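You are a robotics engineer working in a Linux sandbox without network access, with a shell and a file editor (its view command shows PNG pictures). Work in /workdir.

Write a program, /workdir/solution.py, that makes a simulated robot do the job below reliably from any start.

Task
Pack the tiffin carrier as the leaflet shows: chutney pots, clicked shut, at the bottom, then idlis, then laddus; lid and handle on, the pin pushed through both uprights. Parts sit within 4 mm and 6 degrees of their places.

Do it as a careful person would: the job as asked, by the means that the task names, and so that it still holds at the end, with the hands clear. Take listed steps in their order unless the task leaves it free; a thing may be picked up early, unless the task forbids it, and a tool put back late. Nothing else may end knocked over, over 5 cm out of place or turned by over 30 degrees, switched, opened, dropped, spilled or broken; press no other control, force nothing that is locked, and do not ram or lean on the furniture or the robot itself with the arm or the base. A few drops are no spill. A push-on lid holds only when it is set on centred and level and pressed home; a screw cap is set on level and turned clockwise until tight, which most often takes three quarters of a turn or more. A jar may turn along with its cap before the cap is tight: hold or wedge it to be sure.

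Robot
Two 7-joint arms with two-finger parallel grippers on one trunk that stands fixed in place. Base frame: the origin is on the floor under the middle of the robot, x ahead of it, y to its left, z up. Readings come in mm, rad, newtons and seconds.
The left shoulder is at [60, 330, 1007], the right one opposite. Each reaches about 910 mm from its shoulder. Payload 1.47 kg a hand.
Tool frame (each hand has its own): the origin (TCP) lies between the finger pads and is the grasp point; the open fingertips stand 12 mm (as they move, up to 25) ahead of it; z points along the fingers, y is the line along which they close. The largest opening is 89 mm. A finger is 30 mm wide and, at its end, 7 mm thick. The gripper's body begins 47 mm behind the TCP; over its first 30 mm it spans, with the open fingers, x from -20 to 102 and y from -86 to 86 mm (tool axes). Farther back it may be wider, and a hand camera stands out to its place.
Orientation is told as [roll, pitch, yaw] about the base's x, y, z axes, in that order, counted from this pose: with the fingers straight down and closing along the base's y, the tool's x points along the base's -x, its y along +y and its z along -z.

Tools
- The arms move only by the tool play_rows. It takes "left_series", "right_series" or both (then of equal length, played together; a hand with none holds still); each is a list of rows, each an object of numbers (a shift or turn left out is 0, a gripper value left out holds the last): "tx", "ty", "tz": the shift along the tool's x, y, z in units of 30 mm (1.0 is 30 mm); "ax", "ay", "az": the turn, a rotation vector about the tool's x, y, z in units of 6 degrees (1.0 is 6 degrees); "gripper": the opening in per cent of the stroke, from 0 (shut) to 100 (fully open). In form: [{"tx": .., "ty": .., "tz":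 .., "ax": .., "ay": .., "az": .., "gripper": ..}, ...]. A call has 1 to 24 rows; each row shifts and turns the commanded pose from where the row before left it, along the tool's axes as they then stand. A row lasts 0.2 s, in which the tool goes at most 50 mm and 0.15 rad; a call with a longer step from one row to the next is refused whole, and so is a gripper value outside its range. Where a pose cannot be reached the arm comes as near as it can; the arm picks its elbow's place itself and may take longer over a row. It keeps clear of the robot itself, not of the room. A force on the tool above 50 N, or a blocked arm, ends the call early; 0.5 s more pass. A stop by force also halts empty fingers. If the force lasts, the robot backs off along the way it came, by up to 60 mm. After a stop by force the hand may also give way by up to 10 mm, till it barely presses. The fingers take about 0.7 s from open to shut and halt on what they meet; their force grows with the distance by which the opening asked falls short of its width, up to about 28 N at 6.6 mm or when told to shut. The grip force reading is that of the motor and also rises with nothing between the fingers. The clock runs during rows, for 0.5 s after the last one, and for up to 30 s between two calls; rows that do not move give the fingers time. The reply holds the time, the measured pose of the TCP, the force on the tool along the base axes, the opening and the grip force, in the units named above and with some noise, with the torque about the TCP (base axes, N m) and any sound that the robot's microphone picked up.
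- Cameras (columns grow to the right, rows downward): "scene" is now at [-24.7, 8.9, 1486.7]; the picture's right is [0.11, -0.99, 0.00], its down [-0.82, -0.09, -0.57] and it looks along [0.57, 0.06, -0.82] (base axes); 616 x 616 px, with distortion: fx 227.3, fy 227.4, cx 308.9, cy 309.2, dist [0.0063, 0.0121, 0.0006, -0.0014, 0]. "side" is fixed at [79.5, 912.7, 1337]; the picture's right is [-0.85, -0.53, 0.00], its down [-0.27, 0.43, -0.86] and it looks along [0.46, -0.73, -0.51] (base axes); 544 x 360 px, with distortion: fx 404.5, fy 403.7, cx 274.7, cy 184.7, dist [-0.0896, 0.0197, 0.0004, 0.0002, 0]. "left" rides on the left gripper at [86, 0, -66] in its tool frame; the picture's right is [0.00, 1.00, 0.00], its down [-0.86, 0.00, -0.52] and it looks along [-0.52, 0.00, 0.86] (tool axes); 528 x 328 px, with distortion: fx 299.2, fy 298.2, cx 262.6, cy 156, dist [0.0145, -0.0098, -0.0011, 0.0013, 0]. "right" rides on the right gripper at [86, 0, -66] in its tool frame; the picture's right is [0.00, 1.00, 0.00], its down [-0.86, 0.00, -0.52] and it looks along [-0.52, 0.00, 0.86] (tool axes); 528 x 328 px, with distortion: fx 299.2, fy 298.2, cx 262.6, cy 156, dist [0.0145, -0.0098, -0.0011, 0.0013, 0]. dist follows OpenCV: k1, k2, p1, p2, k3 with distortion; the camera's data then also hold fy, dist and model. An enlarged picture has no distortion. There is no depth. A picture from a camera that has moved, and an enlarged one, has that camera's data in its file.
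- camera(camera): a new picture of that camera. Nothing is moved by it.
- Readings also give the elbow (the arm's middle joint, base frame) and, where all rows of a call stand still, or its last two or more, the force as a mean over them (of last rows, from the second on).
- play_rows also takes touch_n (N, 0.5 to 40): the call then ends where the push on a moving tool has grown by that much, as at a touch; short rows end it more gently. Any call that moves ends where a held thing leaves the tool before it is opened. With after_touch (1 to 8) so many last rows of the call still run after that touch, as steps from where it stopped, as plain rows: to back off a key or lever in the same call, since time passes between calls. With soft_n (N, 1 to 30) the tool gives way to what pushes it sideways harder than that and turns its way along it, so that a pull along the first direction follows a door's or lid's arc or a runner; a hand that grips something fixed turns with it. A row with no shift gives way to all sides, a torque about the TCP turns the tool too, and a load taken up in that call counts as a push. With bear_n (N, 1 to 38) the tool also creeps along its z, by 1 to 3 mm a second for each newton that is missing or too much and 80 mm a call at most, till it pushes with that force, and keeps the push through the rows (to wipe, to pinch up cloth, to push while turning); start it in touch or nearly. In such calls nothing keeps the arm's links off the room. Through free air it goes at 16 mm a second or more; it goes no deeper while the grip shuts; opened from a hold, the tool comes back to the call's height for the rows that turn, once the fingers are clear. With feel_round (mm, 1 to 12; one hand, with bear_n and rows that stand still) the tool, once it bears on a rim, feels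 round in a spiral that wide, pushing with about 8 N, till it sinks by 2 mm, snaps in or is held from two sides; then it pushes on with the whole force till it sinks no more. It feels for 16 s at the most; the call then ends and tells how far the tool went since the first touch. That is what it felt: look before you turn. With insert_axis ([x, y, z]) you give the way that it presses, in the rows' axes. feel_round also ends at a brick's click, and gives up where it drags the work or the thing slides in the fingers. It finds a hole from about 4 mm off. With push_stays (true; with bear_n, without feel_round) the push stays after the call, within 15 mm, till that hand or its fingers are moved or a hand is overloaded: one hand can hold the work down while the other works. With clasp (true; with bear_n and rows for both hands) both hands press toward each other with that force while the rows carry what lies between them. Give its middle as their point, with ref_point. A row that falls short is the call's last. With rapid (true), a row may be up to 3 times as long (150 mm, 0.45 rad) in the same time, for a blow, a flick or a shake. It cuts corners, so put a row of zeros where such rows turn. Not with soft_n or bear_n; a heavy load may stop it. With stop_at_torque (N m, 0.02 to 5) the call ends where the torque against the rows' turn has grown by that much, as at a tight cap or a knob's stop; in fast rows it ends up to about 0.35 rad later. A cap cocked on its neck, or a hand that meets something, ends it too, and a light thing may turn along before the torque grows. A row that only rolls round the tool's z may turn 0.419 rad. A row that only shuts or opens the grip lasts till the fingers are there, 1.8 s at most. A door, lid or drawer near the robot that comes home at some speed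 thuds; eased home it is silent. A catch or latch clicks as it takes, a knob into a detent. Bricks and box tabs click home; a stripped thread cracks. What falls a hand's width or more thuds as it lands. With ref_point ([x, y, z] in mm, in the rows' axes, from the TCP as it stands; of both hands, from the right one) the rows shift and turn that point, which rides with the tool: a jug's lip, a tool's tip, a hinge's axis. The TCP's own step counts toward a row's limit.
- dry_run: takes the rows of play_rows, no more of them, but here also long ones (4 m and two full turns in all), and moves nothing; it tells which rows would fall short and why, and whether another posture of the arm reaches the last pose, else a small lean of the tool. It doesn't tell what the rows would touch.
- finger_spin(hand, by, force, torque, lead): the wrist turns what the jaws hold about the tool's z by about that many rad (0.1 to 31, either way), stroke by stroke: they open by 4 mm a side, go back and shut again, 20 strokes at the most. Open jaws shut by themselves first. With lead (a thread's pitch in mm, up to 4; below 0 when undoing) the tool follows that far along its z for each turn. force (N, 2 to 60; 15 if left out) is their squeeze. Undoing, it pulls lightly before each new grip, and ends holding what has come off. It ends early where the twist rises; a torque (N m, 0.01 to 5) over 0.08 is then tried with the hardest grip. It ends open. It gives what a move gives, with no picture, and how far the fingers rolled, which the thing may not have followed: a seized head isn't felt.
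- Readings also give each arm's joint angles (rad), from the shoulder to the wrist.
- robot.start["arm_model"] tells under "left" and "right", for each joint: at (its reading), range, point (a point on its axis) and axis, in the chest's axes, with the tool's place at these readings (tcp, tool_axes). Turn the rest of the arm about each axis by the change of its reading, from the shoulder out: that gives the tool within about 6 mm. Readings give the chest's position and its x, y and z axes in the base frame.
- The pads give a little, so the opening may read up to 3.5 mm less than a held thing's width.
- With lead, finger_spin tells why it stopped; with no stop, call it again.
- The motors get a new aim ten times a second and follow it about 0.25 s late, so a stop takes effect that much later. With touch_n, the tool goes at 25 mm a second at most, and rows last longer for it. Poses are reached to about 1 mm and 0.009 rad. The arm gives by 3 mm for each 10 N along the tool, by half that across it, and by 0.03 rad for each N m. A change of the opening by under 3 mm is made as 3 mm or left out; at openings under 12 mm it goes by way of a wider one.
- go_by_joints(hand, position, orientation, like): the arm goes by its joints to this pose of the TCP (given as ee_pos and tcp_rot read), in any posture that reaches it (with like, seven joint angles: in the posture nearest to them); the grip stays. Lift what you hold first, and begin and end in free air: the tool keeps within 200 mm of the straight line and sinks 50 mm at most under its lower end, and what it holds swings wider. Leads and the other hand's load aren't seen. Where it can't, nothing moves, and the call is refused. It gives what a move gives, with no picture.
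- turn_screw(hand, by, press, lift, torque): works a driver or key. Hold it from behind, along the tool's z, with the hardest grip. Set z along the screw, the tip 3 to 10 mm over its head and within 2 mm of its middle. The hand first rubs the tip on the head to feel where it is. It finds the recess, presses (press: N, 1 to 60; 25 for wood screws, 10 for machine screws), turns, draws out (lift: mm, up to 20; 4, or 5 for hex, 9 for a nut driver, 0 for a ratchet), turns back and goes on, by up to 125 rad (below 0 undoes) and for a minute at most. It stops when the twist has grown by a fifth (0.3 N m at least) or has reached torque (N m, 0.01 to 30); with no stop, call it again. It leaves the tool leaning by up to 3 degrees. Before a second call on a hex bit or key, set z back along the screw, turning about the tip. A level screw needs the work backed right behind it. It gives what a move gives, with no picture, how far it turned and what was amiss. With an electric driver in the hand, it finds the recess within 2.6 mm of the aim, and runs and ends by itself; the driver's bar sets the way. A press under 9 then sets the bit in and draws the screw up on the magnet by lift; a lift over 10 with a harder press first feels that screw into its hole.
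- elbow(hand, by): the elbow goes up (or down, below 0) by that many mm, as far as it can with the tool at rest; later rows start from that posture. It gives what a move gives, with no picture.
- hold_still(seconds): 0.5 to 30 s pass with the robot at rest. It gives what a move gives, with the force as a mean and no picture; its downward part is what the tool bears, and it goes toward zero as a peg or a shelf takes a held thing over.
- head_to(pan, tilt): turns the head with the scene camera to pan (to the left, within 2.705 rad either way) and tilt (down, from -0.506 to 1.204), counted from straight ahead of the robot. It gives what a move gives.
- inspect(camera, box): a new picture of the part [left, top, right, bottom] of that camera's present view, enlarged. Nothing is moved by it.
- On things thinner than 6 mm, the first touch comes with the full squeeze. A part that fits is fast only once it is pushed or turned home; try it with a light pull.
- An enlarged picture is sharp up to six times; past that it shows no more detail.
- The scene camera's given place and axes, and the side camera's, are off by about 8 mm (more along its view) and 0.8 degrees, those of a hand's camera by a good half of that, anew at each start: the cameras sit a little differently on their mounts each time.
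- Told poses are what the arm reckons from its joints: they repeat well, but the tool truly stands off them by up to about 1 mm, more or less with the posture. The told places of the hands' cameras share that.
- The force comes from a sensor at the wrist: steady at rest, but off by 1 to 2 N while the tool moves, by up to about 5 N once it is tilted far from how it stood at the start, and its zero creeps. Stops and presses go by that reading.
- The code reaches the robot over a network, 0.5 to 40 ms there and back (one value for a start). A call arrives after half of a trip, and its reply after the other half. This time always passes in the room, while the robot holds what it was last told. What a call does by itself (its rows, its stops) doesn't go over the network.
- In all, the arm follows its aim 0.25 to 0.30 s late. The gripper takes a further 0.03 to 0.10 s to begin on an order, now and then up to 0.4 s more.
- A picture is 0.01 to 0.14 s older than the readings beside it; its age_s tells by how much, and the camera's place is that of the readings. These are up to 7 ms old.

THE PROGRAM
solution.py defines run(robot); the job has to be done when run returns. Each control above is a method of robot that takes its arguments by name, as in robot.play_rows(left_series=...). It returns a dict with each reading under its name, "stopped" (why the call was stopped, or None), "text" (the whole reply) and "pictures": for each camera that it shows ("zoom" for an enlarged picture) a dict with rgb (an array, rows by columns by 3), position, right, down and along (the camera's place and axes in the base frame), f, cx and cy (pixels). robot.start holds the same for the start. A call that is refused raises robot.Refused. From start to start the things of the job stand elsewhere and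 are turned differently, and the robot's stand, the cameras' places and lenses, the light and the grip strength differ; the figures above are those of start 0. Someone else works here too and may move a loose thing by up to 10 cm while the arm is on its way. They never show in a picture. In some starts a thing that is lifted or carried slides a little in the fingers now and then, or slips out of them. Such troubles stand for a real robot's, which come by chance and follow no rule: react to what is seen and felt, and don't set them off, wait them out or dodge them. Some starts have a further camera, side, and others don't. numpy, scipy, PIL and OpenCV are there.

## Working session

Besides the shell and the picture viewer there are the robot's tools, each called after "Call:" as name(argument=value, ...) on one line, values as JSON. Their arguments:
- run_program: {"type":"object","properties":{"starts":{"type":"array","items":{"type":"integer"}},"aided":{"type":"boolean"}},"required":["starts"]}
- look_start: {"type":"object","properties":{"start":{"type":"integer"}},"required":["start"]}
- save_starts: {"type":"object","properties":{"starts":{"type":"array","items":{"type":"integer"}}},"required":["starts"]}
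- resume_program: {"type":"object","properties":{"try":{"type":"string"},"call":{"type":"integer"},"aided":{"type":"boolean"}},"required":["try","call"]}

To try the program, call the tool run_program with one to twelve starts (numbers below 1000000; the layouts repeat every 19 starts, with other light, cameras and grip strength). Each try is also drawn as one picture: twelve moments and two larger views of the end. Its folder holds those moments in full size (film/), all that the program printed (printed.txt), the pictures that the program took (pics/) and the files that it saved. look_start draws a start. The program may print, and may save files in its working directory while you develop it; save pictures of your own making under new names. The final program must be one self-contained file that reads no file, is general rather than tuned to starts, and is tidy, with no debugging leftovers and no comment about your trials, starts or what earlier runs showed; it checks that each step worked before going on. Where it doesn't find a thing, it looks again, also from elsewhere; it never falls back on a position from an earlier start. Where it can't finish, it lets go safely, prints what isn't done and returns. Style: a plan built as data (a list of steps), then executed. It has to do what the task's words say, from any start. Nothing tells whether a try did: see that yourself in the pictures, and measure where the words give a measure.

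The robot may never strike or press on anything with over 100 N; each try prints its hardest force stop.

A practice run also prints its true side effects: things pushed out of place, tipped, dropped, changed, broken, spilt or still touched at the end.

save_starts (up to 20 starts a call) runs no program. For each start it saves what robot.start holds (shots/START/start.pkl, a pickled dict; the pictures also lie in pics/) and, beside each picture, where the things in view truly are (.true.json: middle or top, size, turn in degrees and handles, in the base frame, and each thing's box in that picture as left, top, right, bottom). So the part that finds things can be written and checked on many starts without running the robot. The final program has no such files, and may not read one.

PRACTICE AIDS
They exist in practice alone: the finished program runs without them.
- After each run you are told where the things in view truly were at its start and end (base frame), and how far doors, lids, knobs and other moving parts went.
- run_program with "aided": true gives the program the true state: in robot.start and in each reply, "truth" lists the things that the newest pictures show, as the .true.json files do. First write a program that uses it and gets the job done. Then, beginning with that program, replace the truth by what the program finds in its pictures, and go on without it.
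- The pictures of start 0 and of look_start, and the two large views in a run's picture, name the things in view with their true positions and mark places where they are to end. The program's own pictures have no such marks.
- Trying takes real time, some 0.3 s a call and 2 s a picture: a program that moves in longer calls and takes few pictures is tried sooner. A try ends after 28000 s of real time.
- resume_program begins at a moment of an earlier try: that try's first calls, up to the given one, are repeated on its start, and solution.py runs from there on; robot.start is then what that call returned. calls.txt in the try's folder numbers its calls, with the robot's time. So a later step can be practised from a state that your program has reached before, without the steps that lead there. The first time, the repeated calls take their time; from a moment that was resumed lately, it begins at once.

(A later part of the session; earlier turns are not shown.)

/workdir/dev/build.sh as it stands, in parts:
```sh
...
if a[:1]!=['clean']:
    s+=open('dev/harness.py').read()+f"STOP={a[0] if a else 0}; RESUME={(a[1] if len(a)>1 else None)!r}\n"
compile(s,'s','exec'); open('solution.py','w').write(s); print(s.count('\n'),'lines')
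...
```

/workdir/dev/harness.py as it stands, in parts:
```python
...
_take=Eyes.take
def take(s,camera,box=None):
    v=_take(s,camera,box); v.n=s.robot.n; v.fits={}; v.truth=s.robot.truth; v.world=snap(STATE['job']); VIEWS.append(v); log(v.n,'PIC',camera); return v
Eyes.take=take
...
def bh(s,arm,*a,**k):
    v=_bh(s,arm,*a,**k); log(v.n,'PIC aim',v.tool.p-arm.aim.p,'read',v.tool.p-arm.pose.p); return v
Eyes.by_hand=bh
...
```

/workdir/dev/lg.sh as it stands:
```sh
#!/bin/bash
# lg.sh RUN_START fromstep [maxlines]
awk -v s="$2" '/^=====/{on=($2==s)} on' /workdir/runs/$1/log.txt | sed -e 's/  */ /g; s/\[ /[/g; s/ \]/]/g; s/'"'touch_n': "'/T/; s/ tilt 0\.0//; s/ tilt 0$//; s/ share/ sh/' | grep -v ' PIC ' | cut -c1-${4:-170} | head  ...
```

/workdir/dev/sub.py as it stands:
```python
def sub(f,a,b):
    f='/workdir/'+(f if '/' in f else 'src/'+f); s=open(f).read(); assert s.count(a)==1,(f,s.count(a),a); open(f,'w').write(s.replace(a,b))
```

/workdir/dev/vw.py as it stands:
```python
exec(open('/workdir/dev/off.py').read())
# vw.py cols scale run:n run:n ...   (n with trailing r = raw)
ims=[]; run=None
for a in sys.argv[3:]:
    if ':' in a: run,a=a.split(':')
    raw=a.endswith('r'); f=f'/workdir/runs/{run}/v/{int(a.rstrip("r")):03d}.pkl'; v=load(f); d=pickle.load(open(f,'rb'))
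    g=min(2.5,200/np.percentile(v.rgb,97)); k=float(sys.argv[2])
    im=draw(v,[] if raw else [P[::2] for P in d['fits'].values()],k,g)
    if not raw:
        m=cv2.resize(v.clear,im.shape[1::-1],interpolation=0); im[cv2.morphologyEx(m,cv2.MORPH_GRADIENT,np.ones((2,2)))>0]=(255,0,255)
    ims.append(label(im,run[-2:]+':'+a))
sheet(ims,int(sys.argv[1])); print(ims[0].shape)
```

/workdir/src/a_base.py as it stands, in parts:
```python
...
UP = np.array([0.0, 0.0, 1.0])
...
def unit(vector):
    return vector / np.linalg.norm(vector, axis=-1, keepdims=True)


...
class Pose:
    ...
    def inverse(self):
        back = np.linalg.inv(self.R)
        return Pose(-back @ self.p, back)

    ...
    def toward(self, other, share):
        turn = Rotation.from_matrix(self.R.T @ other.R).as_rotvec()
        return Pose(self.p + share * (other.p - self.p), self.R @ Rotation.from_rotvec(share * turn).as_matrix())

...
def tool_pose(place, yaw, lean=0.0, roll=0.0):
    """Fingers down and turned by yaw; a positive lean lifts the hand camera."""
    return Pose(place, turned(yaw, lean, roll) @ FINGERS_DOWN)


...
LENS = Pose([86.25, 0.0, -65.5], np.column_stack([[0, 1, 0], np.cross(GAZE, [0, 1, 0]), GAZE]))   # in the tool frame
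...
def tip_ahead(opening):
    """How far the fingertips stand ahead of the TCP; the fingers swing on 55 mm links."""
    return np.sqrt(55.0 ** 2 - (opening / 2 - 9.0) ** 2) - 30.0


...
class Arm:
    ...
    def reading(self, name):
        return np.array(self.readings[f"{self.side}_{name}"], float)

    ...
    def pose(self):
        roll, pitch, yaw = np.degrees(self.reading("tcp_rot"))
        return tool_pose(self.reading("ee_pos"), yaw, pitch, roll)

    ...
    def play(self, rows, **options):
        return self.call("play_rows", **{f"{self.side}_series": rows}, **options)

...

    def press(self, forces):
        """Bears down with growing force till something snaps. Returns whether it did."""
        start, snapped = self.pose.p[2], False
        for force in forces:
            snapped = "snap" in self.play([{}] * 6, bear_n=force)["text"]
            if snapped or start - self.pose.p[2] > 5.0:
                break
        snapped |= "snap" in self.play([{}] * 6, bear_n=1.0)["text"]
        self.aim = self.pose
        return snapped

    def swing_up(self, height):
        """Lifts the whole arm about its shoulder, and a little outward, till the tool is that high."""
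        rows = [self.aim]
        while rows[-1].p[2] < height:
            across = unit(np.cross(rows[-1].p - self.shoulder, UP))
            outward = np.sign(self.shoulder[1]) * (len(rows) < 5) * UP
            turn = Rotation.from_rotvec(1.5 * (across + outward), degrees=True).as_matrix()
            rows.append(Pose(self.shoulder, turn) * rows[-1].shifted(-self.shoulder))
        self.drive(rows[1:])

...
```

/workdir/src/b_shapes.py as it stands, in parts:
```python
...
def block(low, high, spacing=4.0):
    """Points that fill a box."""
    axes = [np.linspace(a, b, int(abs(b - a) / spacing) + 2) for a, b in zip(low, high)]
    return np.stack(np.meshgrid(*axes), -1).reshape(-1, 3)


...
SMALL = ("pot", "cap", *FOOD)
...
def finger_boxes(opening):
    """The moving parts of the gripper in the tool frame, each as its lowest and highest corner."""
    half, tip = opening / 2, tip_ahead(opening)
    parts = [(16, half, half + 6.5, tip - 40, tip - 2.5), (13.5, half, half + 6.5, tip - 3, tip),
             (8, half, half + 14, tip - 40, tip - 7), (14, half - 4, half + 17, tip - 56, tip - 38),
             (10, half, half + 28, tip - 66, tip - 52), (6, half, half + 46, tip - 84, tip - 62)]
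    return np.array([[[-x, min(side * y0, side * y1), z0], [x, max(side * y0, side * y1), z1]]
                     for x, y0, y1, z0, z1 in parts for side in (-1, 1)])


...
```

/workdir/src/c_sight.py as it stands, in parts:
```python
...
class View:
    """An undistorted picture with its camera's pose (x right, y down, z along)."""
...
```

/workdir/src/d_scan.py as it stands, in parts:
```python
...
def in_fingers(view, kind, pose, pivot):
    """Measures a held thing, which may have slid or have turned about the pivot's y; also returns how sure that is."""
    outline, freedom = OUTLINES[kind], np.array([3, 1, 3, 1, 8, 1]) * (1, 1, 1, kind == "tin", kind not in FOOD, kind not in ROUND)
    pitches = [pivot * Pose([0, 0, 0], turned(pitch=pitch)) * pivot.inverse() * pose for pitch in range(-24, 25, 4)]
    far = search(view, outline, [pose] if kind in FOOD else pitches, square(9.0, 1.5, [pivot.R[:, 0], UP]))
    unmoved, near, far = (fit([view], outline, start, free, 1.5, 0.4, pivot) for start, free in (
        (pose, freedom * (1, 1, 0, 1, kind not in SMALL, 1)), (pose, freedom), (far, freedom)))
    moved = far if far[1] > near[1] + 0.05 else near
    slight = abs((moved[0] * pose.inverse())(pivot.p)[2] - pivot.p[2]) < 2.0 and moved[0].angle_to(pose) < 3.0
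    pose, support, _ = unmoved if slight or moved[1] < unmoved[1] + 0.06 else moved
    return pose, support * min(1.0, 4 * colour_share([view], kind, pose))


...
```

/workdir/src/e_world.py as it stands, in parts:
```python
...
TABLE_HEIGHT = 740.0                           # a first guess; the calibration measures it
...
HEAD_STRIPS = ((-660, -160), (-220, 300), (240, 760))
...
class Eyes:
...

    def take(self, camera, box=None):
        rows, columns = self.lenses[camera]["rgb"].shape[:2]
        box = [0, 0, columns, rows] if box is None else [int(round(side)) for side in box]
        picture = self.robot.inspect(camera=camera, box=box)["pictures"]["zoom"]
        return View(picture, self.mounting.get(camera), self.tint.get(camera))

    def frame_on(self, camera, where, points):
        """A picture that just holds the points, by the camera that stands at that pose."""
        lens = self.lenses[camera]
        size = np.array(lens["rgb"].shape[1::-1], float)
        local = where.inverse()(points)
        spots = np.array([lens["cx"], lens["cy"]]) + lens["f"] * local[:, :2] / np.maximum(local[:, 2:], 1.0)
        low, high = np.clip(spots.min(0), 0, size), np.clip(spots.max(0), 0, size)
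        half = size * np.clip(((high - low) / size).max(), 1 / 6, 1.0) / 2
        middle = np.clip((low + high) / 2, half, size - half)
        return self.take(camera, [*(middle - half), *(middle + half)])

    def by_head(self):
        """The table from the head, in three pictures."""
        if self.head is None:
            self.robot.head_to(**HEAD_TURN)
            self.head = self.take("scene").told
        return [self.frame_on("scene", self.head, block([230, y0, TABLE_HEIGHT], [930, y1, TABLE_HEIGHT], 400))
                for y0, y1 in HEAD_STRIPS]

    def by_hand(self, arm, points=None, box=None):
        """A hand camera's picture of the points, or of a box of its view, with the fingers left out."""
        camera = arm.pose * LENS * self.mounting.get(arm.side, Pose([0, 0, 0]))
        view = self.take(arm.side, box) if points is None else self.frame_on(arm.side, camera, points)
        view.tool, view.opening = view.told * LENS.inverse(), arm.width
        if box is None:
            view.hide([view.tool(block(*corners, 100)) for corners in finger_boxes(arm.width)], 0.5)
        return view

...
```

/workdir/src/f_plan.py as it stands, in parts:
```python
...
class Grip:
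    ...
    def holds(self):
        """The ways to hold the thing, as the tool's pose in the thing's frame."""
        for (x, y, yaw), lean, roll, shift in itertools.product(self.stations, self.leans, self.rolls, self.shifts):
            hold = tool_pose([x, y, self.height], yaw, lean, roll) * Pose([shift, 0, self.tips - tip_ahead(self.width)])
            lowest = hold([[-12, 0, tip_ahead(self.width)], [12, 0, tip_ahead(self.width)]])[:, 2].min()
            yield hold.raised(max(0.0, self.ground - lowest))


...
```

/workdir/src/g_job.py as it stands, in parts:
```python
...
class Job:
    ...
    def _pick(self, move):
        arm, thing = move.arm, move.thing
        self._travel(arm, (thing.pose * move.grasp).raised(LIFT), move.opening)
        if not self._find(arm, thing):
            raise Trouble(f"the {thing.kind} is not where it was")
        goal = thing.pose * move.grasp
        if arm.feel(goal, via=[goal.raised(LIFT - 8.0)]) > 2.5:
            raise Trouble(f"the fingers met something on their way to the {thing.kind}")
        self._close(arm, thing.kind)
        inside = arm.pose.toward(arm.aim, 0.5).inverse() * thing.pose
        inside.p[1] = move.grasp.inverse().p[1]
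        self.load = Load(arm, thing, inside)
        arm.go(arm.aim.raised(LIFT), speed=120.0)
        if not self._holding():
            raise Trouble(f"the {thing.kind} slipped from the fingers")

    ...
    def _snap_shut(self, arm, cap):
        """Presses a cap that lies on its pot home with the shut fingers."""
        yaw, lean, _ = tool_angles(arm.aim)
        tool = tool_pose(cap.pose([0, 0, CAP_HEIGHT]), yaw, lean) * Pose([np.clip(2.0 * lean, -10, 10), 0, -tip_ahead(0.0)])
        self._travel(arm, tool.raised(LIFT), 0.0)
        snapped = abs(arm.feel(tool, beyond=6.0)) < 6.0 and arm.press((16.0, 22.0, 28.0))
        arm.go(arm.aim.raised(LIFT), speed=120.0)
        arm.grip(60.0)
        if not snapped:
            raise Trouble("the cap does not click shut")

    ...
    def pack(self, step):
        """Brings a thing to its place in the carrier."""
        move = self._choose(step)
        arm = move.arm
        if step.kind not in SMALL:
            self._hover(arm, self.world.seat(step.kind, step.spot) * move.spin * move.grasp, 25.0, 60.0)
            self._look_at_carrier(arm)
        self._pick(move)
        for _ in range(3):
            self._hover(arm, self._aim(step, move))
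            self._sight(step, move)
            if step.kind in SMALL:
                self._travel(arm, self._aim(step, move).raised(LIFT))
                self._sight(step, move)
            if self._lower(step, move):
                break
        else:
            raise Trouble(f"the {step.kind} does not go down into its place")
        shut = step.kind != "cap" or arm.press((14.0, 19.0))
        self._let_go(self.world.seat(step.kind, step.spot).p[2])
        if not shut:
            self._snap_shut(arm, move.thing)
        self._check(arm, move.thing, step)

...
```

View /tmp/a.png

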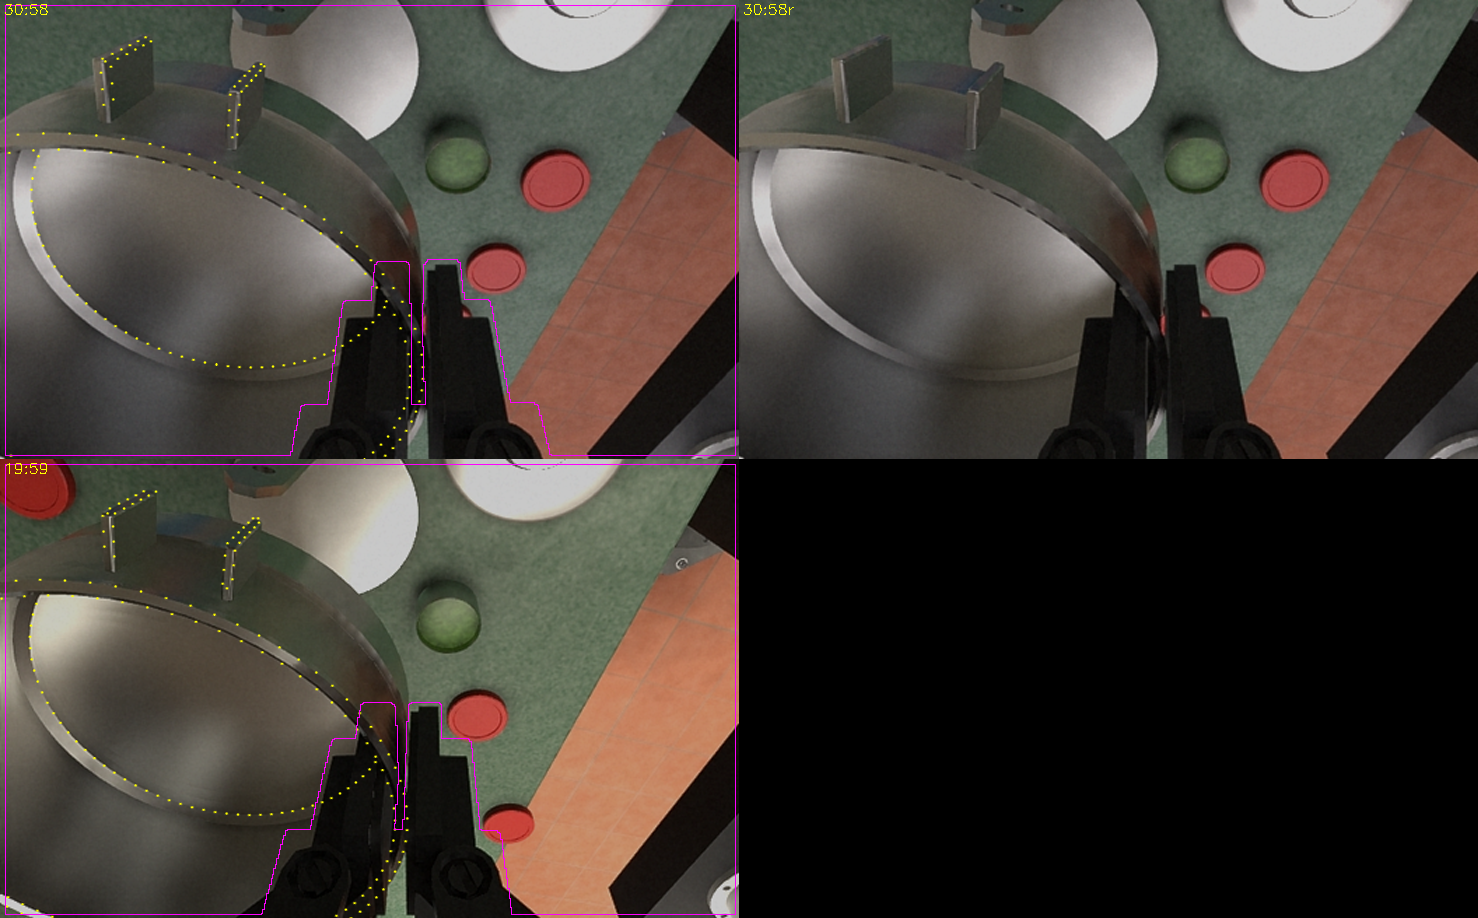

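```bash
cd /workdir; grep -n '^13[01] ' runs/031_start30/calls.txt | cut -c1-200; cat src/a_base.py > solution.py; cat >> solution.py <<'EOF'

def run(robot):
    np.set_printoptions(precision=1,suppress=True)
    R=robot.start; pose=lambda r:tool_pose(r['left_ee_pos'],*np.degrees(r['left_tcp_rot'])[::-1])
    T=pose(R); sh=np.array([60,330,1007.]); inward=unit((sh-T.p)*[1,1,0])
    print([k for k in robot.inspect(camera='left',box=[0,0,528,328])])
    def mv(d,n=2,hold=2):
        s=T.R.T@d/30/n; r=robot.play_rows(left_series=[dict(tx=float(s[0]),ty=float(s[1]),tz=float(s[2]))]*n+[{}]*hold)
        F=np.array(r['left_force']); p=pose(r).p-T.p
        print(d,'p',p,'in %.1f'%(p@inward),'F',F,'in %.1f'%(F@inward),r['stopped'],'snap' in r['text'])
    mv(0*UP)
    mv(-2*UP); mv(0*UP); mv(2*UP)
    w=-UP+0.6*inward
    for d in (2,1,1,1,1,1,1): mv(d*w)
    mv(-8*w,4)
EOF
```

```text
130:130 226.1 s play_rows
131:131 229.7 s play_rows
```

Call:
resume_program(try="031_start30", call=131, aided=true)

```text
start 30: the program ran to its end; ended at 247 s after 13 calls; force stops 0; side effects: tiffin pot lid3 is still touched; picture: runs/032_start30/film.png
truly, at the start (base frame, mm): tiffin carrier frame middle [739.0, 13.0, 830.0], turned 96.0 degrees; tiffin tin middle [698.0, 204.0, 764.0], turned -87.0 degrees; tiffin tin middle [716.0, 405.0, 764.0], turned -168.0 degrees; tiffin tin middle [524.0, 457.0, 764.0], turned -148.0 degrees; green chutney pot middle [569.0, 96.0, 755.0], turned 11.0 degrees; small idli middle [743.0, -163.0, 755.0], turned -105.0 degrees; boondi laddu middle [671.0, -150.0, 761.0], turned -105.0 degrees; green chutney pot middle [528.0, 170.0, 755.0], turned -105.0 degrees; small idli middle [724.0, -238.0, 755.0],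 turned -105.0 degrees; boondi laddu middle [653.0, -219.0, 761.0], turned -105.0 degrees; green chutney pot middle [500.0, 32.0, 755.0], turned -178.0 degrees; small idli middle [704.0, -312.0, 755.0], turned -105.0 degrees; boondi laddu middle [635.0, -289.0, 761.0], turned -105.0 degrees; tiffin lid middle [465.0, -98.0, 749.0], turned -14.0 degrees; tiffin handle middle [521.0, -308.0, 769.0], turned -56.0 degrees; tiffin locking pin middle [402.0, -286.0, 756.0], turned 179.0 degrees
truly, at the end (base frame, mm): tiffin carrier frame middle [599.0, -5.0, 830.0], turned 90.0 degrees; tiffin tin middle [599.0, -6.0, 768.0], turned -89.0 degrees; tiffin tin middle [716.0, 405.0, 764.0], turned -168.0 degrees; tiffin tin middle [524.0, 457.0, 764.0], turned -148.0 degrees; green chutney pot middle [629.0, -5.0, 763.0], turned 101.0 degrees; small idli middle [743.0, -163.0, 755.0], turned -105.0 degrees; boondi laddu middle [671.0, -150.0, 761.0], turned -105.0 degrees; green chutney pot middle [584.0, -32.0, 763.0], turned -30.0 degrees; small idli middle [724.0, -238.0, 755.0], turned -105.0 degrees; boondi laddu middle [653.0, -219.0, 761.0], turned -105.0 degrees; green chutney pot middle [584.0, 19.0, 763.0], turned 151.0 degrees; small idli middle [704.0, -312.0, 755.0], turned -105.0 degrees; boondi laddu middle [635.0, -289.0, 761.0], turned -105.0 degrees; tiffin lid middle [465.0, -98.0, 749.0], turned -14.0 degrees; tiffin handle middle [521.0, -308.0, 769.0], turned -56.0 degrees; tiffin locking pin middle [402.0, -286.0, 756.0], turned 179.0 degrees
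['stopped', 'text', '1.00 times; it has an f, cx and cy of its own', 'truth', 'pictures']
[0. 0. 0.] p [0. 0. 0.] in 0.0 F [-0.1 -0.1  0.8] in 0.0 None False
[-0. -0. -2.] p [ 0.2 -0.2 -0.1] in -0.3 F [-1.4  0.6  3.6] in 1.5 None False
[0. 0. 0.] p [ 0.2 -0.2 -0.1] in -0.3 F [-1.4  0.3  3.6] in 1.4 None False
[0. 0. 2.] p [-0.3 -0.3  0. ] in 0.1 F [-0.3 -0.4  0.8] in 0.1 None False
[-1.   0.6 -2. ] p [-0.5  0.  -0.1] in 0.4 F [-0.6 -0.3  3.1] in 0.4 None False
[-0.5  0.3 -1. ] p [-0.6  0.1 -0.1] in 0.6 F [ 0.1 -0.9  3.9] in -0.5 None False
[-0.5  0.3 -1. ] p [-0.6  0.2 -0.2] in 0.6 F [-0.4 -0.4  5.3] in 0.1 None False
[-0.5  0.3 -1. ] p [-0.9  0.3 -0.2] in 0.9 F [ 0.4 -0.4  6.3] in -0.5 None False
[-0.5  0.3 -1. ] p [-1.4  0.5 -0.3] in 1.5 F [ 0.5 -1.3  7.1] in -1.1 None False
[-0.5  0.3 -1. ] p [-1.5  0.7 -0.4] in 1.6 F [ 0.3 -1.1  8.3] in -0.8 None False
[-0.5  0.3 -1. ] p [-1.8  0.8 -0.4] in 2.0 F [ 0.7 -1.1  9.4] in -1.2 None False
[ 4.1 -2.5  8. ] p [-0.2  0.3 -0.3] in 0.3 F [-1.  -0.1  3. ] in 0.8 None False
```

```bash
cd /workdir; cat > /tmp/e5.py <<'EOF'
exec(open('/workdir/dev/sub.py').read())
s=open('/workdir/src/a_base.py').read()
i=s.index('    def press('); j=s.index('    def swing_up(')
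s=s[:i]+'''    def strain(self, by, rows=2):
        """Shifts the commanded pose of a tool that bears on something. Returns the reply's text."""
        step = self.aim.R.T @ by / (30.0 * rows)
        return self.play([dict(zip(("tx", "ty", "tz"), map(float, step)))] * rows + [{}] * 2)["text"]

    def press(self, limit):
        """Bears straight down till something snaps, with about that force at most. Returns whether it snapped."""
        start, free = self.pose.p[2], self.reading("force")
        downward = 0.5 * unit((self.shoulder - self.pose.p) * [1, 1, 0]) - UP      # a pushing arm spreads outward
        strained, force, snapped = np.zeros(3), np.zeros(3), False
        while not snapped and force[2] < limit and start - self.pose.p[2] < 4.5 and strained[2] > -35.0:
            step = (5.0 if force[2] < 9.0 else 2.0) * downward + 0.5 * force * [1, 1, 0]
            snapped = "snap" in self.strain(step)
            strained, force = strained + step, self.reading("force") - free
        snapped |= "snap" in self.strain(-strained - max(start - self.pose.p[2] - 1.0, 0.0) * UP, 5)
        self.aim = self.pose
        return snapped

'''+s[j:]
open('/workdir/src/a_base.py','w').write(s)
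sub('g_job.py','arm.press((16.0, 22.0, 28.0))','arm.press(28.0)')
sub('g_job.py','arm.press((14.0, 19.0))','arm.press(20.0)')
sub('g_job.py','inside = arm.pose.toward(arm.aim, 0.5).inverse() * thing.pose','inside = arm.pose.inverse() * thing.pose')
sub('e_world.py','''    def take(self, camera, box=None):''','''    def take(self, camera, box=None, **corrections):''')
sub('e_world.py','return View(picture, self','return View({**picture, **corrections}, self')
sub('e_world.py','''    def frame_on(self, camera, where, points):
        """A picture that just holds the points, by the camera that stands at that pose."""''','''    def box_round(self, camera, where, points):
        """The part of a camera's view that just holds the points, with the camera at that pose."""''')
sub('e_world.py','return self.take(camera, [*(middle - half), *(middle + half)])','return [*(middle - half), *(middle + half)]')
sub('e_world.py','''        return [self.frame_on("scene", self.head, block([230, y0, TABLE_HEIGHT], [930, y1, TABLE_HEIGHT], 400))
                for y0, y1 in HEAD_STRIPS]''','''        strips = [block([230, y0, TABLE_HEIGHT], [930, y1, TABLE_HEIGHT], 400) for y0, y1 in HEAD_STRIPS]
        return [self.take("scene", self.box_round("scene", self.head, strip)) for strip in strips]''')
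sub('e_world.py','''        view = self.take(arm.side, box) if points is None else self.frame_on(arm.side, camera, points)
''','''        part = box if points is None else self.box_round(arm.side, camera, points)
        view = self.take(arm.side, part, position=arm.pose(LENS.p))
''')
sub('dev/harness.py','''def take(s,camera,box=None):
    v=_take(s,camera,box);''','''def take(s,camera,box=None,**k):
    v=_take(s,camera,box,**k);''')
sub('dev/harness.py',",'read',v.tool.p-arm.pose.p)",")")
sub('b_shapes.py','''    parts = [(16, half, half + 6.5, tip - 40, tip - 2.5), (13.5, half, half + 6.5, tip - 3, tip),
             (8, half, half + 14, tip - 40, tip - 7), (14, half - 4, half + 17, tip - 56, tip - 38),
             (10, half, half + 28, tip - 66, tip - 52), (6, half, half + 46, tip - 84, tip - 62)]''','''    parts = [(15.5, half, half + 6.7, tip - 40, tip), (8, half, half + 14, tip - 40, tip - 7),
             (14, half - 4, half + 17, tip - 56, tip - 38), (10, half, half + 28, tip - 66, tip - 52),
             (6, half, half + 46, tip - 84, tip - 62)]''')
sub('f_plan.py','hold([[-12, 0, tip_ahead(self.width)], [12, 0, tip_ahead(self.width)]])','hold([[-15, 0, tip_ahead(self.width)], [15, 0, tip_ahead(self.width)]])')
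sub('d_scan.py','moved[1] < unmoved[1] + 0.06','moved[1] < unmoved[1] + (0.06 if kind in SMALL else 0.15)')
EOF
python3 /tmp/e5.py && dev/build.sh 0; sed -i 's/g.width+g.release),O)/g.width+g.release),O,2.5)/' /tmp/g1.py; python3 /tmp/g1.py
```

```text
2030 lines
pack pot 1 34 2.0s 1.3 a180 l0 s3 [ 3.8  8.5 20. ] | 1.3 a0 l0 s-3 [ 3.8  8.5 20. ] | 1.9 a0 l-4 s-1 [ 3.5  7.3 20. ]
pack pot 2 4 1.8s 5.2 a0 l-12 s2 [2.8 4.1 1.7] | 5.2 a180 l12 s-2 [2.8 4.1 1.7] | 6.0 a0 l-8 s0 [2.9 2.3 2.6]
pack pot 3 4 1.8s 6.9 a0 l-12 s2 [2.8 4.1 1.7] | 6.9 a180 l12 s-2 [2.8 4.1 1.7] | 7.3 a0 l-8 s0 [2.9 2.3 2.6]
click on cap 1 32 2.0s 4.2 a180 l0 s3 [2.3 8.5 4. ] | 4.2 a0 l0 s-3 [2.3 8.5 4. ] | 4.8 a0 l-4 s-3 [2.3 7.  3.9]
click on cap 2 13 1.7s 8.3 a0 l-12 s-1 [1.9 6.3 0.6] | 8.3 a180 l12 s1 [1.9 6.3 0.6] | 9.0 a0 l-8 s-2 [2.  3.2 0.7]
click on cap 3 7 1.7s 10.8 a0 l-12 s-1 [1.9 6.3 0.6] | 10.8 a180 l12 s1 [1.9 6.3 0.6] | 11.5 a0 l-8 s-2 [2.  3.2 0.7]
pack idli 1 20 2.1s 3.2 a0 l-4 s-2 [ 1.2  7.5 16.5] | 3.2 a180 l4 s2 [ 1.2  7.5 16.5] | 3.4 a180 l0 s2 [ 0.6  8.5 17.6]
pack idli 2 9 1.4s 4.6 a0 l-12 s1 [2.3 6.8 2. ] | 4.7 a180 l12 s-1 [2.3 6.3 2. ] | 5.0 a0 l-8 s-1 [2.1 4.8 2. ]
pack idli 3 8 1.5s 6.2 a0 l-12 s1 [2.3 6.8 2. ] | 6.2 a180 l12 s-1 [2.3 6.3 2. ] | 6.5 a0 l-8 s-1 [2.1 4.8 2. ]
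pack laddu 1 130 2.7s 1.3 a180 l0 s4 [ 6.6  6.  20. ] | 1.3 a0 l0 s-4 [ 6.6  6.  20. ] | 1.3 a0 l0 s4 [ 4.3  8.5 20. ]
pack laddu 2 36 1.4s 2.9 a15 l-12 s-0 [6.5 8.3 3.3] | 2.9 a0 l-8 s6 [3.8 6.3 5.1] | 3.1 a0 l-12 s8 [3.5 8.2 4.6]
pack laddu 3 22 1.0s 3.6 a0 l-8 s6 [3.8 6.3 5.1] | 3.8 a0 l-12 s8 [3.5 8.2 4.6] | 4.0 a180 l12 s-8 [3.5 7.1 4.6]
```

Call:
run_program(starts=[19,30], aided=true)

```text
start 19: the program ran to its end; ended at 695 s after 425 calls; force stops 0; side effects: none; picture: runs/033_start19/film.png
truly, at the start (base frame, mm): tiffin carrier frame middle [632.0, 66.0, 830.0], turned -94.0 degrees; tiffin tin middle [727.0, 236.0, 764.0], turned -114.0 degrees; tiffin tin middle [700.0, 453.0, 764.0], turned -94.0 degrees; tiffin tin middle [532.0, 516.0, 764.0], turned 103.0 degrees; green chutney pot middle [510.0, 304.0, 755.0], turned 73.0 degrees; small idli middle [739.0, -88.0, 755.0], turned -74.0 degrees; boondi laddu middle [670.0, -113.0, 761.0], turned -74.0 degrees; green chutney pot middle [536.0, 184.0, 755.0], turned 71.0 degrees; small idli middle [760.0, -162.0, 755.0], turned -74.0 degrees; boondi laddu middle [690.0, -182.0, 761.0], turned -74.0 degrees; green chutney pot middle [498.0, 88.0, 755.0], turned -150.0 degrees; small idli middle [782.0, -236.0, 755.0], turned -74.0 degrees; boondi laddu middle [710.0, -251.0, 761.0], turned -74.0 degrees; tiffin lid middle [482.0, -44.0, 749.0], turned 0.0 degrees; tiffin handle middle [455.0, -383.0, 769.0], turned -8.0 degrees; tiffin locking pin middle [496.0, -232.0, 756.0], turned -169.0 degrees
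truly, at the end (base frame, mm): tiffin carrier frame middle [505.0, 106.0, 830.0], turned -91.0 degrees; tiffin tin middle [506.0, 105.0, 768.0], turned -90.0 degrees; tiffin tin middle [505.0, 107.0, 812.0], turned 90.0 degrees; tiffin tin middle [532.0, 516.0, 764.0], turned 103.0 degrees; green chutney pot middle [492.0, 79.0, 763.0], turned 134.0 degrees; small idli middle [536.0, 108.0, 803.0], turned -108.0 degrees; boondi laddu middle [670.0, -113.0, 761.0], turned -74.0 degrees; green chutney pot middle [491.0, 130.0, 763.0], turned 22.0 degrees; small idli middle [490.0, 134.0, 803.0], turned 47.0 degrees; boondi laddu middle [690.0, -182.0, 761.0], turned -74.0 degrees; green chutney pot middle [535.0, 104.0, 763.0], turned -88.0 degrees; small idli middle [491.0, 86.0, 803.0], turned -156.0 degrees; boondi laddu middle [710.0, -251.0, 761.0], turned -74.0 degrees; tiffin lid middle [482.0, -44.0, 749.0], turned 0.0 degrees; tiffin handle middle [455.0, -383.0, 769.0], turned -8.0 degrees; tiffin locking pin middle [496.0, -232.0, 756.0], turned -169.0 degrees
pack idli 3: the idli sits 4.5 mm from its place
pack idli 3: no idli was found
pack idli 3: no idli was found
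pack idli 3: no idli was found
pack idli 3: no idli was found
Not done: pack idli 3; put tin 3 in the frame; pack laddu 1; pack laddu 2; pack laddu 3; put the lid on; put the handle on; push the pin through; clear the hands

start 30: the program ran to its end; ended at 657 s after 387 calls; force stops 0; side effects: none; picture: runs/033_start30/film.png
truly, at the start (base frame, mm): tiffin carrier frame middle [739.0, 13.0, 830.0], turned 96.0 degrees; tiffin tin middle [698.0, 204.0, 764.0], turned -87.0 degrees; tiffin tin middle [716.0, 405.0, 764.0], turned -168.0 degrees; tiffin tin middle [524.0, 457.0, 764.0], turned -148.0 degrees; green chutney pot middle [569.0, 96.0, 755.0], turned 11.0 degrees; small idli middle [743.0, -163.0, 755.0], turned -105.0 degrees; boondi laddu middle [671.0, -150.0, 761.0], turned -105.0 degrees; green chutney pot middle [528.0, 170.0, 755.0], turned -105.0 degrees; small idli middle [724.0, -238.0, 755.0], turned -105.0 degrees; boondi laddu middle [653.0, -219.0, 761.0], turned -105.0 degrees; green chutney pot middle [500.0, 32.0, 755.0], turned -178.0 degrees; small idli middle [704.0, -312.0, 755.0], turned -105.0 degrees; boondi laddu middle [635.0, -289.0, 761.0], turned -105.0 degrees; tiffin lid middle [465.0, -98.0, 749.0], turned -14.0 degrees; tiffin handle middle [521.0, -308.0, 769.0], turned -56.0 degrees; tiffin locking pin middle [402.0, -286.0, 756.0], turned 179.0 degrees
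truly, at the end (base frame, mm): tiffin carrier frame middle [597.0, -3.0, 830.0], turned 91.0 degrees; tiffin tin middle [597.0, -2.0, 768.0], turned -89.0 degrees; tiffin tin middle [597.0, -3.0, 812.0], turned 92.0 degrees; tiffin tin middle [524.0, 457.0, 764.0], turned -148.0 degrees; green chutney pot middle [627.0, -1.0, 763.0], turned 102.0 degrees; small idli middle [629.0, -1.0, 803.0], turned -106.0 degrees; boondi laddu middle [672.0, -150.0, 761.0], turned -105.0 degrees; green chutney pot middle [583.0, -27.0, 763.0], turned -28.0 degrees; small idli middle [583.0, 25.0, 803.0], turned 48.0 degrees; boondi laddu middle [653.0, -219.0, 761.0], turned -105.0 degrees; green chutney pot middle [583.0, 25.0, 763.0], turned 153.0 degrees; small idli middle [586.0, -23.0, 803.0], turned -153.0 degrees; boondi laddu middle [635.0, -289.0, 761.0], turned -105.0 degrees; tiffin lid middle [465.0, -98.0, 749.0], turned -14.0 degrees; tiffin handle middle [521.0, -308.0, 769.0], turned -56.0 degrees; tiffin locking pin middle [402.0, -286.0, 756.0], turned 179.0 degrees
stand the frame within reach: the carrier is not where it was
pack idli 3: the idli sits 6.3 mm from its place
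pack idli 3: no idli was found
pack idli 3: no idli was found
pack idli 3: no idli was found
pack idli 3: no idli was found
Not done: pack idli 3; put tin 3 in the frame; pack laddu 1; pack laddu 2; pack laddu 3; put the lid on; put the handle on; push the pin through; clear the hands
```

```bash
cd /workdir; grep -h CHECK runs/033_*/log.txt | sed -e 's/  */ /g' | cut -c7-; dev/lg.sh 033_start30 11 30;  dev/lg.sh 033_start30 13 32
```

```text
 put tin 1 in the frame seen [ 1.5 -0.3 0. ] TRUE [ 2. -1. 0.] yaw -1.0 tilt 0
 pack pot 1 seen [-0.1 -0.8 0. ] TRUE [ 0.4 -2.5 0. ] yaw 0.0 tilt 0
 pack pot 2 seen [-0.1 -0.5 0. ] TRUE [-1.8 0.6 0. ] yaw -65.0 tilt 0
 pack pot 3 seen [0.6 0.3 0. ] TRUE [1.8 0.2 0. ] yaw 43.0 tilt 0
 click on cap 1 seen [-0.8 0.2 0. ] TRUE [ 0.4 -1.5 -25. ] yaw 1.0 tilt 0
 click on cap 2 seen [-1.4 0.3 0. ] TRUE [ -3.2 1.1 -25. ] yaw -64.0 tilt 0
 click on cap 3 seen [-0. 1.1 0. ] TRUE [ 0.7 3. -25. ] yaw 45.0 tilt 0
 put tin 2 in the frame seen [0.1 0.6 0. ] TRUE [0. 0. 0.] yaw 1.0 tilt 0
 pack idli 1 seen [ 0.1 -0.4 0. ] TRUE [0.7 0.5 0. ] yaw -18.0 tilt 0
 pack idli 2 seen [ 0.3 -0.2 0. ] TRUE [1.6 0. 0. ] yaw -40.0 tilt 0
 pack idli 3 seen [-4.5 -0.8 0. ] TRUE [-4.9 -1.7 0. ] yaw -65.0 tilt 0
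 put tin 1 in the frame seen [ 0.7 -1.1 0. ] TRUE [-1. -0. 0.] yaw 0.0 tilt 0
 pack pot 1 seen [-0.2 -0.1 0. ] TRUE [0.4 1.5 0. ] yaw 11.0 tilt 0
 pack pot 2 seen [ 0.8 -2.5 0. ] TRUE [ 1.2 -2.2 0. ] yaw 62.0 tilt 0
 pack pot 3 seen [1.2 0.6 0. ] TRUE [-0.4 0. 0. ] yaw 61.0 tilt 0
 click on cap 1 seen [0.2 0.2 0. ] TRUE [ 0.4 1.5 -25. ] yaw 11.0 tilt 0
 click on cap 2 seen [-0.5 -2. 0. ] TRUE [ 1.2 -2.2 -25. ] yaw 62.0 tilt 0
 click on cap 3 seen [-0.3 0.3 0. ] TRUE [ -2.7 -0.2 -25. ] yaw 61.0 tilt 0
 put tin 2 in the frame seen [-1.9 -0.2 0. ] TRUE [0. 0. 0.] yaw 1.0 tilt 0
 pack idli 1 seen [ 1.9 -0.1 0. ] TRUE [ 1.7 -0.5 0. ] yaw -17.0 tilt 0
 pack idli 2 seen [-0.6 -0.3 0. ] TRUE [0.4 0.8 0. ] yaw -41.0 tilt 0
 pack idli 3 seen [-6.3 0. 0. ] TRUE [-6.5 0.1 0. ] yaw -64.0 tilt 0
===== 11 pack idli 1 call 222 t 375.7 cpu 47
 plan idli [742.7 -163. 744.3] ('right', array([-176.3, 4. , 0.]), array([179.3, 4. , 0.]), np.float64(7.6)) 2.3 s
223 play l 17 t 382.2 [380.1 339.6 1201.] [120.2 0. -0.1] F [-0.8 -0.7 -0.2] w 22.1 0.1 
224 play r 20 t 386.7 [738.2 -163. 826.8] [-176. 3.8 0.] F [0. 0.1 -0.6] w 57.5 0.0 
 fit <lambda> [743.9 -163.3 744.3] yaw 75.7 d [0.1 0.2 0.] sup 1.00 sh 1.00 ERR idli [0.9 -0.3 0.3] 1
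226 play r 10 {T4.0} t 390.1 [739.6 -163.8 772.4] [-176. 3.8 0.] F [0.1 0.1 -0.7] w 57.5 0.1 
 short -0.6
227 play r 4 t 391.7 [739.6 -163.8 772.4] [-176. 3.8 0.] F [-0.3 0.2 -0.8] w 45.6 0.3 
228 hold [-0.8, -0.1, 0.3] 0.0 [0.0, 0.0, -1.1] 0.2 
229 play r 1 t 393.7 [739.6 -163.8 772.4] [-176. 3.8 0.] F [0.1 0.1 -0.7] w 53.5 0.1 
230 play r 4 t 395.1 [739.6 -163.8 772.6] [-175.9 3.8 0.] F [0. 0. -1.2] w 44.3 0.4 ['stopped in row 4 the held thing left the tool; the commanded ']
231 hold [-0.6, -0.2, 0.6] 0.1 [0.0, 0.1, -1.0] 0.6 
232 play r 1 t 397.1 [739.6 -163.8 772.6] [-175.9 3.8 0.] F [-0.1 -0.1 -0.9] w 52.7 0.1 
233 play r 4 t 398.6 [739.6 -163.8 772.6] [-175.9 3.8 0.] F [0. 0. -0.5] w 44.3 1.4 
234 hold [-0.5, -0.2, 0.6] 0.1 [-0.3, 0.0, -0.5] 1.8 
235 play r 5 t 401.2 [739.6 -164. 828.] [-175.9 3.8 0.] F [0. 0.1 -1.1] w 44.3 2.3 
236 play r 13 t 404.4 [619.9 -3.3 961.1] [179.7 3.9 0.1] F [-0.1 -0.2 -1.1] w 44.3 1.6 
 held idli moved [2.3 0. -2.8] turn [0. -0. -0.] sure 0.90 ERR idli [-2. -0.4 -2.1] -1 tilt 0 WAS idli [0.3 -0.4 0.8] -1
 fit rim [596.7 -3.5 788.3] yaw -87.6 d [-0.1 -0. 0.] sup 0.80 sh 0.70 ERR tin [-0.3 -0.5 0.3] 0
 fit upright [596.3 -3.3 740.3] yaw -88.7 d [-0.6 2.1 0.] sup 0.81 sh 1.00 ERR frame [-0.7 -0.3 0.3] 0
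239 play r 5 t 406.3 [623.2 -2.9 877.8] [-178.2 3.7 0.1] F [0.1 -0.2 -1.1] w 44.3 1.9 
 held idli moved [0. 0. 0.] turn [-0. -0. 0.] sure 0.97 ERR idli [-1.8 0.1 -2.3] -1 tilt 0 WAS idli [-1.8 0.1 -2.3] -1
 fit rim [597.3 -3.2 788.3] yaw -85.6 d [-0.4 0.3 0.] sup 0.92 sh 0.75 ERR tin [0.3 -0.2 0.3] 2
 fit upright [596.5 -3. 740.3] yaw -88.5 d [-0.4 0. 0.] sup 0.87 sh 0.18 ERR frame [-0.5 0. 0.3] 0
242 play r 1 t 407.4 [621.2 -2.8 874.1] [-178.3 3.7 0.1] F [-0.1 -0.2 -1.2] w 44.3 2.0 
243 play r 12 {T2.5} t 410.6 [624.3 -2.5 823.8] [-178.3 3.7 0.1] F [0.1 0. -1.1] w 44.3 2.1 
 short -0.1
244 play r 2 t 411.6 [624.3 -2.5 823.8] [-178.3 3.7 0.1] F [0.3 -0.3 -0.9] w 48.3 0.0 
245 play r 5 t 413.1 [624. -2.7 878.8] [-178.2 3.7 0.1] F [-0.2 0. -0.9] w 48.3 0.0 
 fit rim [597.1 -3.1 788.3] yaw -85.6 d [-0.1 0.1 0.] sup 0.91 sh 0.73 ERR tin [0.1 -0.1 0.3] 2
===== 13 pack idli 3 call 269 t 446.3 cpu 52
 plan idli [703.8 -311.8 744.3] ('right', array([-68.3, -12. , 0.]), array([-118.1, -12. , 0.]), np.float64(9.9)) 2.2 s
270 play r 22 t 453.8 [701.3 -306. 827.5] [-68. -11.9 0.] F [0. 0. -1.1] w 56.7 0.1 
 fit <lambda> [703.8 -311.8 744.3] yaw 75.7 d [-0. -0.6 0.] sup 0.76 sh 1.00 ERR idli [-0.2 0.2 0.3] 1
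272 play r 10 {T4.0} t 457.2 [701.7 -306.1 773.8] [-68.1 -11.9 0.] F [-0.2 0. -0.9] w 56.7 0.0 
 short -0.0
273 play r 4 t 458.7 [701.7 -306.1 773.8] [-68.1 -11.9 0.] F [-0.3 0. -0.5] w 46.0 0.1 
274 hold [-0.9, -0.7, 0.3] 0.1 [-0.2, 0.3, -0.6] 0.0 
275 play r 1 t 460.7 [701.7 -306.1 773.8] [-68.1 -11.9 0.] F [-0.3 0.1 -0.7] w 52.7 0.0 
276 play r 4 t 462.3 [701.7 -306.1 773.8] [-68.1 -11.9 0.] F [-0.3 0.1 -0.5] w 44.7 2.0 
277 hold [-1.1, -0.8, 0.3] 0.0 [-0.2, 0.1, -0.6] 1.9 
278 play r 5 t 464.9 [702. -306.2 828.7] [-68.1 -11.9 0.1] F [-0.1 0. -1.1] w 44.7 1.9 
279 play r 16 t 468.8 [586.8 -23.6 962.9] [-118. -11.9 0.1] F [-0.4 -0.2 -1.1] w 44.7 1.8 
 held idli moved [6.7 -0. -4.3] turn [0. -0. 0.] sure 0.82 ERR idli [-2.9 -6. -4.] -0 tilt 0 WAS idli [0.2 -0. 0.3] -0
 fit rim [597.2 -2.4 788.3] yaw -85.1 d [0.1 0. 0.] sup 0.76 sh 0.69 ERR tin [0.2 0.6 0.3] 3
 fit upright [596.9 -3.2 740.3] yaw -88.6 d [-0. -0.7 0.] sup 0.51 sh 0.42 ERR frame [-0.1 -0.2 0.3] 0
282 play r 5 t 470.7 [589.4 -17. 881.2] [-118.4 -11.9 0.1] F [-0.2 0.3 -0.5] w 44.7 1.7 
 held idli moved [-0. -0.1 0.] turn [0. -0. 0.] sure 0.68 ERR idli [-2.9 -5.3 -3.4] 0 tilt 0 WAS idli [-2.8 -5.3 -3.4] 0
 fit rim [596.8 -3.1 788.3] yaw -85.5 d [0.1 -0.2 0.] sup 0.71 sh 0.75 ERR tin [-0.2 -0.1 0.3] 2
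 fit upright [596.4 -3.3 740.3] yaw -88.3 d [-0.1 0.6 0.] sup 0.92 sh 0.18 ERR frame [-0.6 -0.3 0.3] 1
285 play r 1 t 471.8 [590.4 -14.3 876.6] [-118.4 -11.9 0.1] F [0. -0.1 -0.7] w 44.7 1.5 
286 play r 12 {T2.5} t 475.1 [589. -17.9 827.] [-118.4 -11.9 0.1] F [-0.1 0. -0.7] w 44.7 2.1 
 short 0.5
287 play r 2 t 476.1 [589. -17.9 827.] [-118.4 -11.9 0.1] F [-0.6 -0.2 -0.5] w 48.7 0.0 
288 play r 5 t 477.6 [589. -17.1 882.] [-118.4 -11.8 0.1] F [-0.5 -0.2 -1.] w 48.7 0.0 
 fit rim [597.1 -2.6 788.3] yaw -85.5 d [0.3 0. 0.] sup 0.68 sh 0.92 ERR tin [0.1 0.4 0.3] 2
 fit upright [596.7 -3.1 740.3] yaw -88.3 d [-0.1 0.3 0.] sup 0.89 sh 0.19 ERR frame [-0.3 -0.1 0.3] 1
 fit <lambda> [586.1 -22.8 792.3] yaw 25.4 d [0. 0.5 0.] sup 0.84 sh 0.68 ERR idli [0.1 0.2 0.3] -2
!!! TROUBLE the idli sits 6.3 mm from its place
 CHECK pack idli 3 seen [-6.3 0. 0.] TRUE [-6.5 0.1 0.] yaw -64.0
291 play r 6 t 479.7 [588.6 -17.6 937.1] [-118.4 -11.9 0.1] F [0. -0.3 -0.6] w 48.7 0.2 
292 play r 15 t 483.3 [379.3 -339.4 1199.9] [-120.1 0. 0.] F [-0.2 -0.2 -0.8] w 48.7 0.1 
```

```bash
cd /workdir; for s in 19 30; do grep -B2 'held idli' runs/033_start$s/log.txt | grep -v aim | grep -v '^--' | paste - - | sed -e 's/  */ /g' | cut -c1-130; done; python3 dev/vw.py 3 1 033_start30:237 260 280 237r 280r 283r
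```

```text
261 PIC right	 held idli moved [ 1.2 0.1 -2.6] turn [0. 0. 0.] sure 0.94 ERR idli [-0.4 -0.3 -2.3] 0 tilt 0 WAS idli [ 0.8 -0.3 0.
264 PIC right	 held idli moved [-0. 0. 0.] turn [-0. -0. 0.] sure 0.95 ERR idli [-0.1 -0.4 -2.9] 0 tilt 0 WAS idli [-0.1 -0.3 -2.9
287 PIC right	 held idli moved [ 0.8 0.1 -2.5] turn [-0. -0. 0.] sure 0.75 ERR idli [ 1.1 -1. -1.9] -0 tilt 0 WAS idli [ 0.7 -0.4 
290 PIC right	 held idli moved [-0. -0. 0.] turn [-0. 0. -0.] sure 0.76 ERR idli [ 1.4 -1.8 -3. ] 0 tilt 0 WAS idli [ 1.5 -1.8 -3.
315 PIC right	 held idli moved [ 4.1 0.2 -3.4] turn [-0. 0. -0.] sure 0.68 ERR idli [-1.2 -3.2 -3.3] -0 tilt 0 WAS idli [0.7 0.5 0
318 PIC right	 held idli moved [-0. -0. 0.] turn [ 0. 0. -0.] sure 0.63 ERR idli [-0.5 -3.3 -3.2] -0 tilt 0 WAS idli [-0.5 -3.3 -3
237 PIC right	 held idli moved [ 2.3 0. -2.8] turn [ 0. -0. -0.] sure 0.90 ERR idli [-2. -0.4 -2.1] -1 tilt 0 WAS idli [ 0.3 -0.4 
240 PIC right	 held idli moved [0. 0. 0.] turn [-0. -0. 0.] sure 0.97 ERR idli [-1.8 0.1 -2.3] -1 tilt 0 WAS idli [-1.8 0.1 -2.3] 
259 PIC right	 held idli moved [0.1 0. 0. ] turn [-0. 0. 0.] sure 0.54 ERR idli [ 0. -0.2 0.3] 0 tilt 0 WAS idli [-0.1 -0.1 0.3] 0
262 PIC right	 held idli moved [ 1. -0.1 -2. ] turn [-0. 0. 0.] sure 0.81 ERR idli [ 0.3 -0.7 -2.2] 0 tilt 0 WAS idli [-0.1 0.2 -0
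280 PIC right	 held idli moved [ 6.7 -0. -4.3] turn [ 0. -0. 0.] sure 0.82 ERR idli [-2.9 -6. -4. ] -0 tilt 0 WAS idli [ 0.2 -0. 0
283 PIC right	 held idli moved [-0. -0.1 0. ] turn [ 0. -0. 0.] sure 0.68 ERR idli [-2.9 -5.3 -3.4] 0 tilt 0 WAS idli [-2.8 -5.3 -
(328, 528, 3)
```

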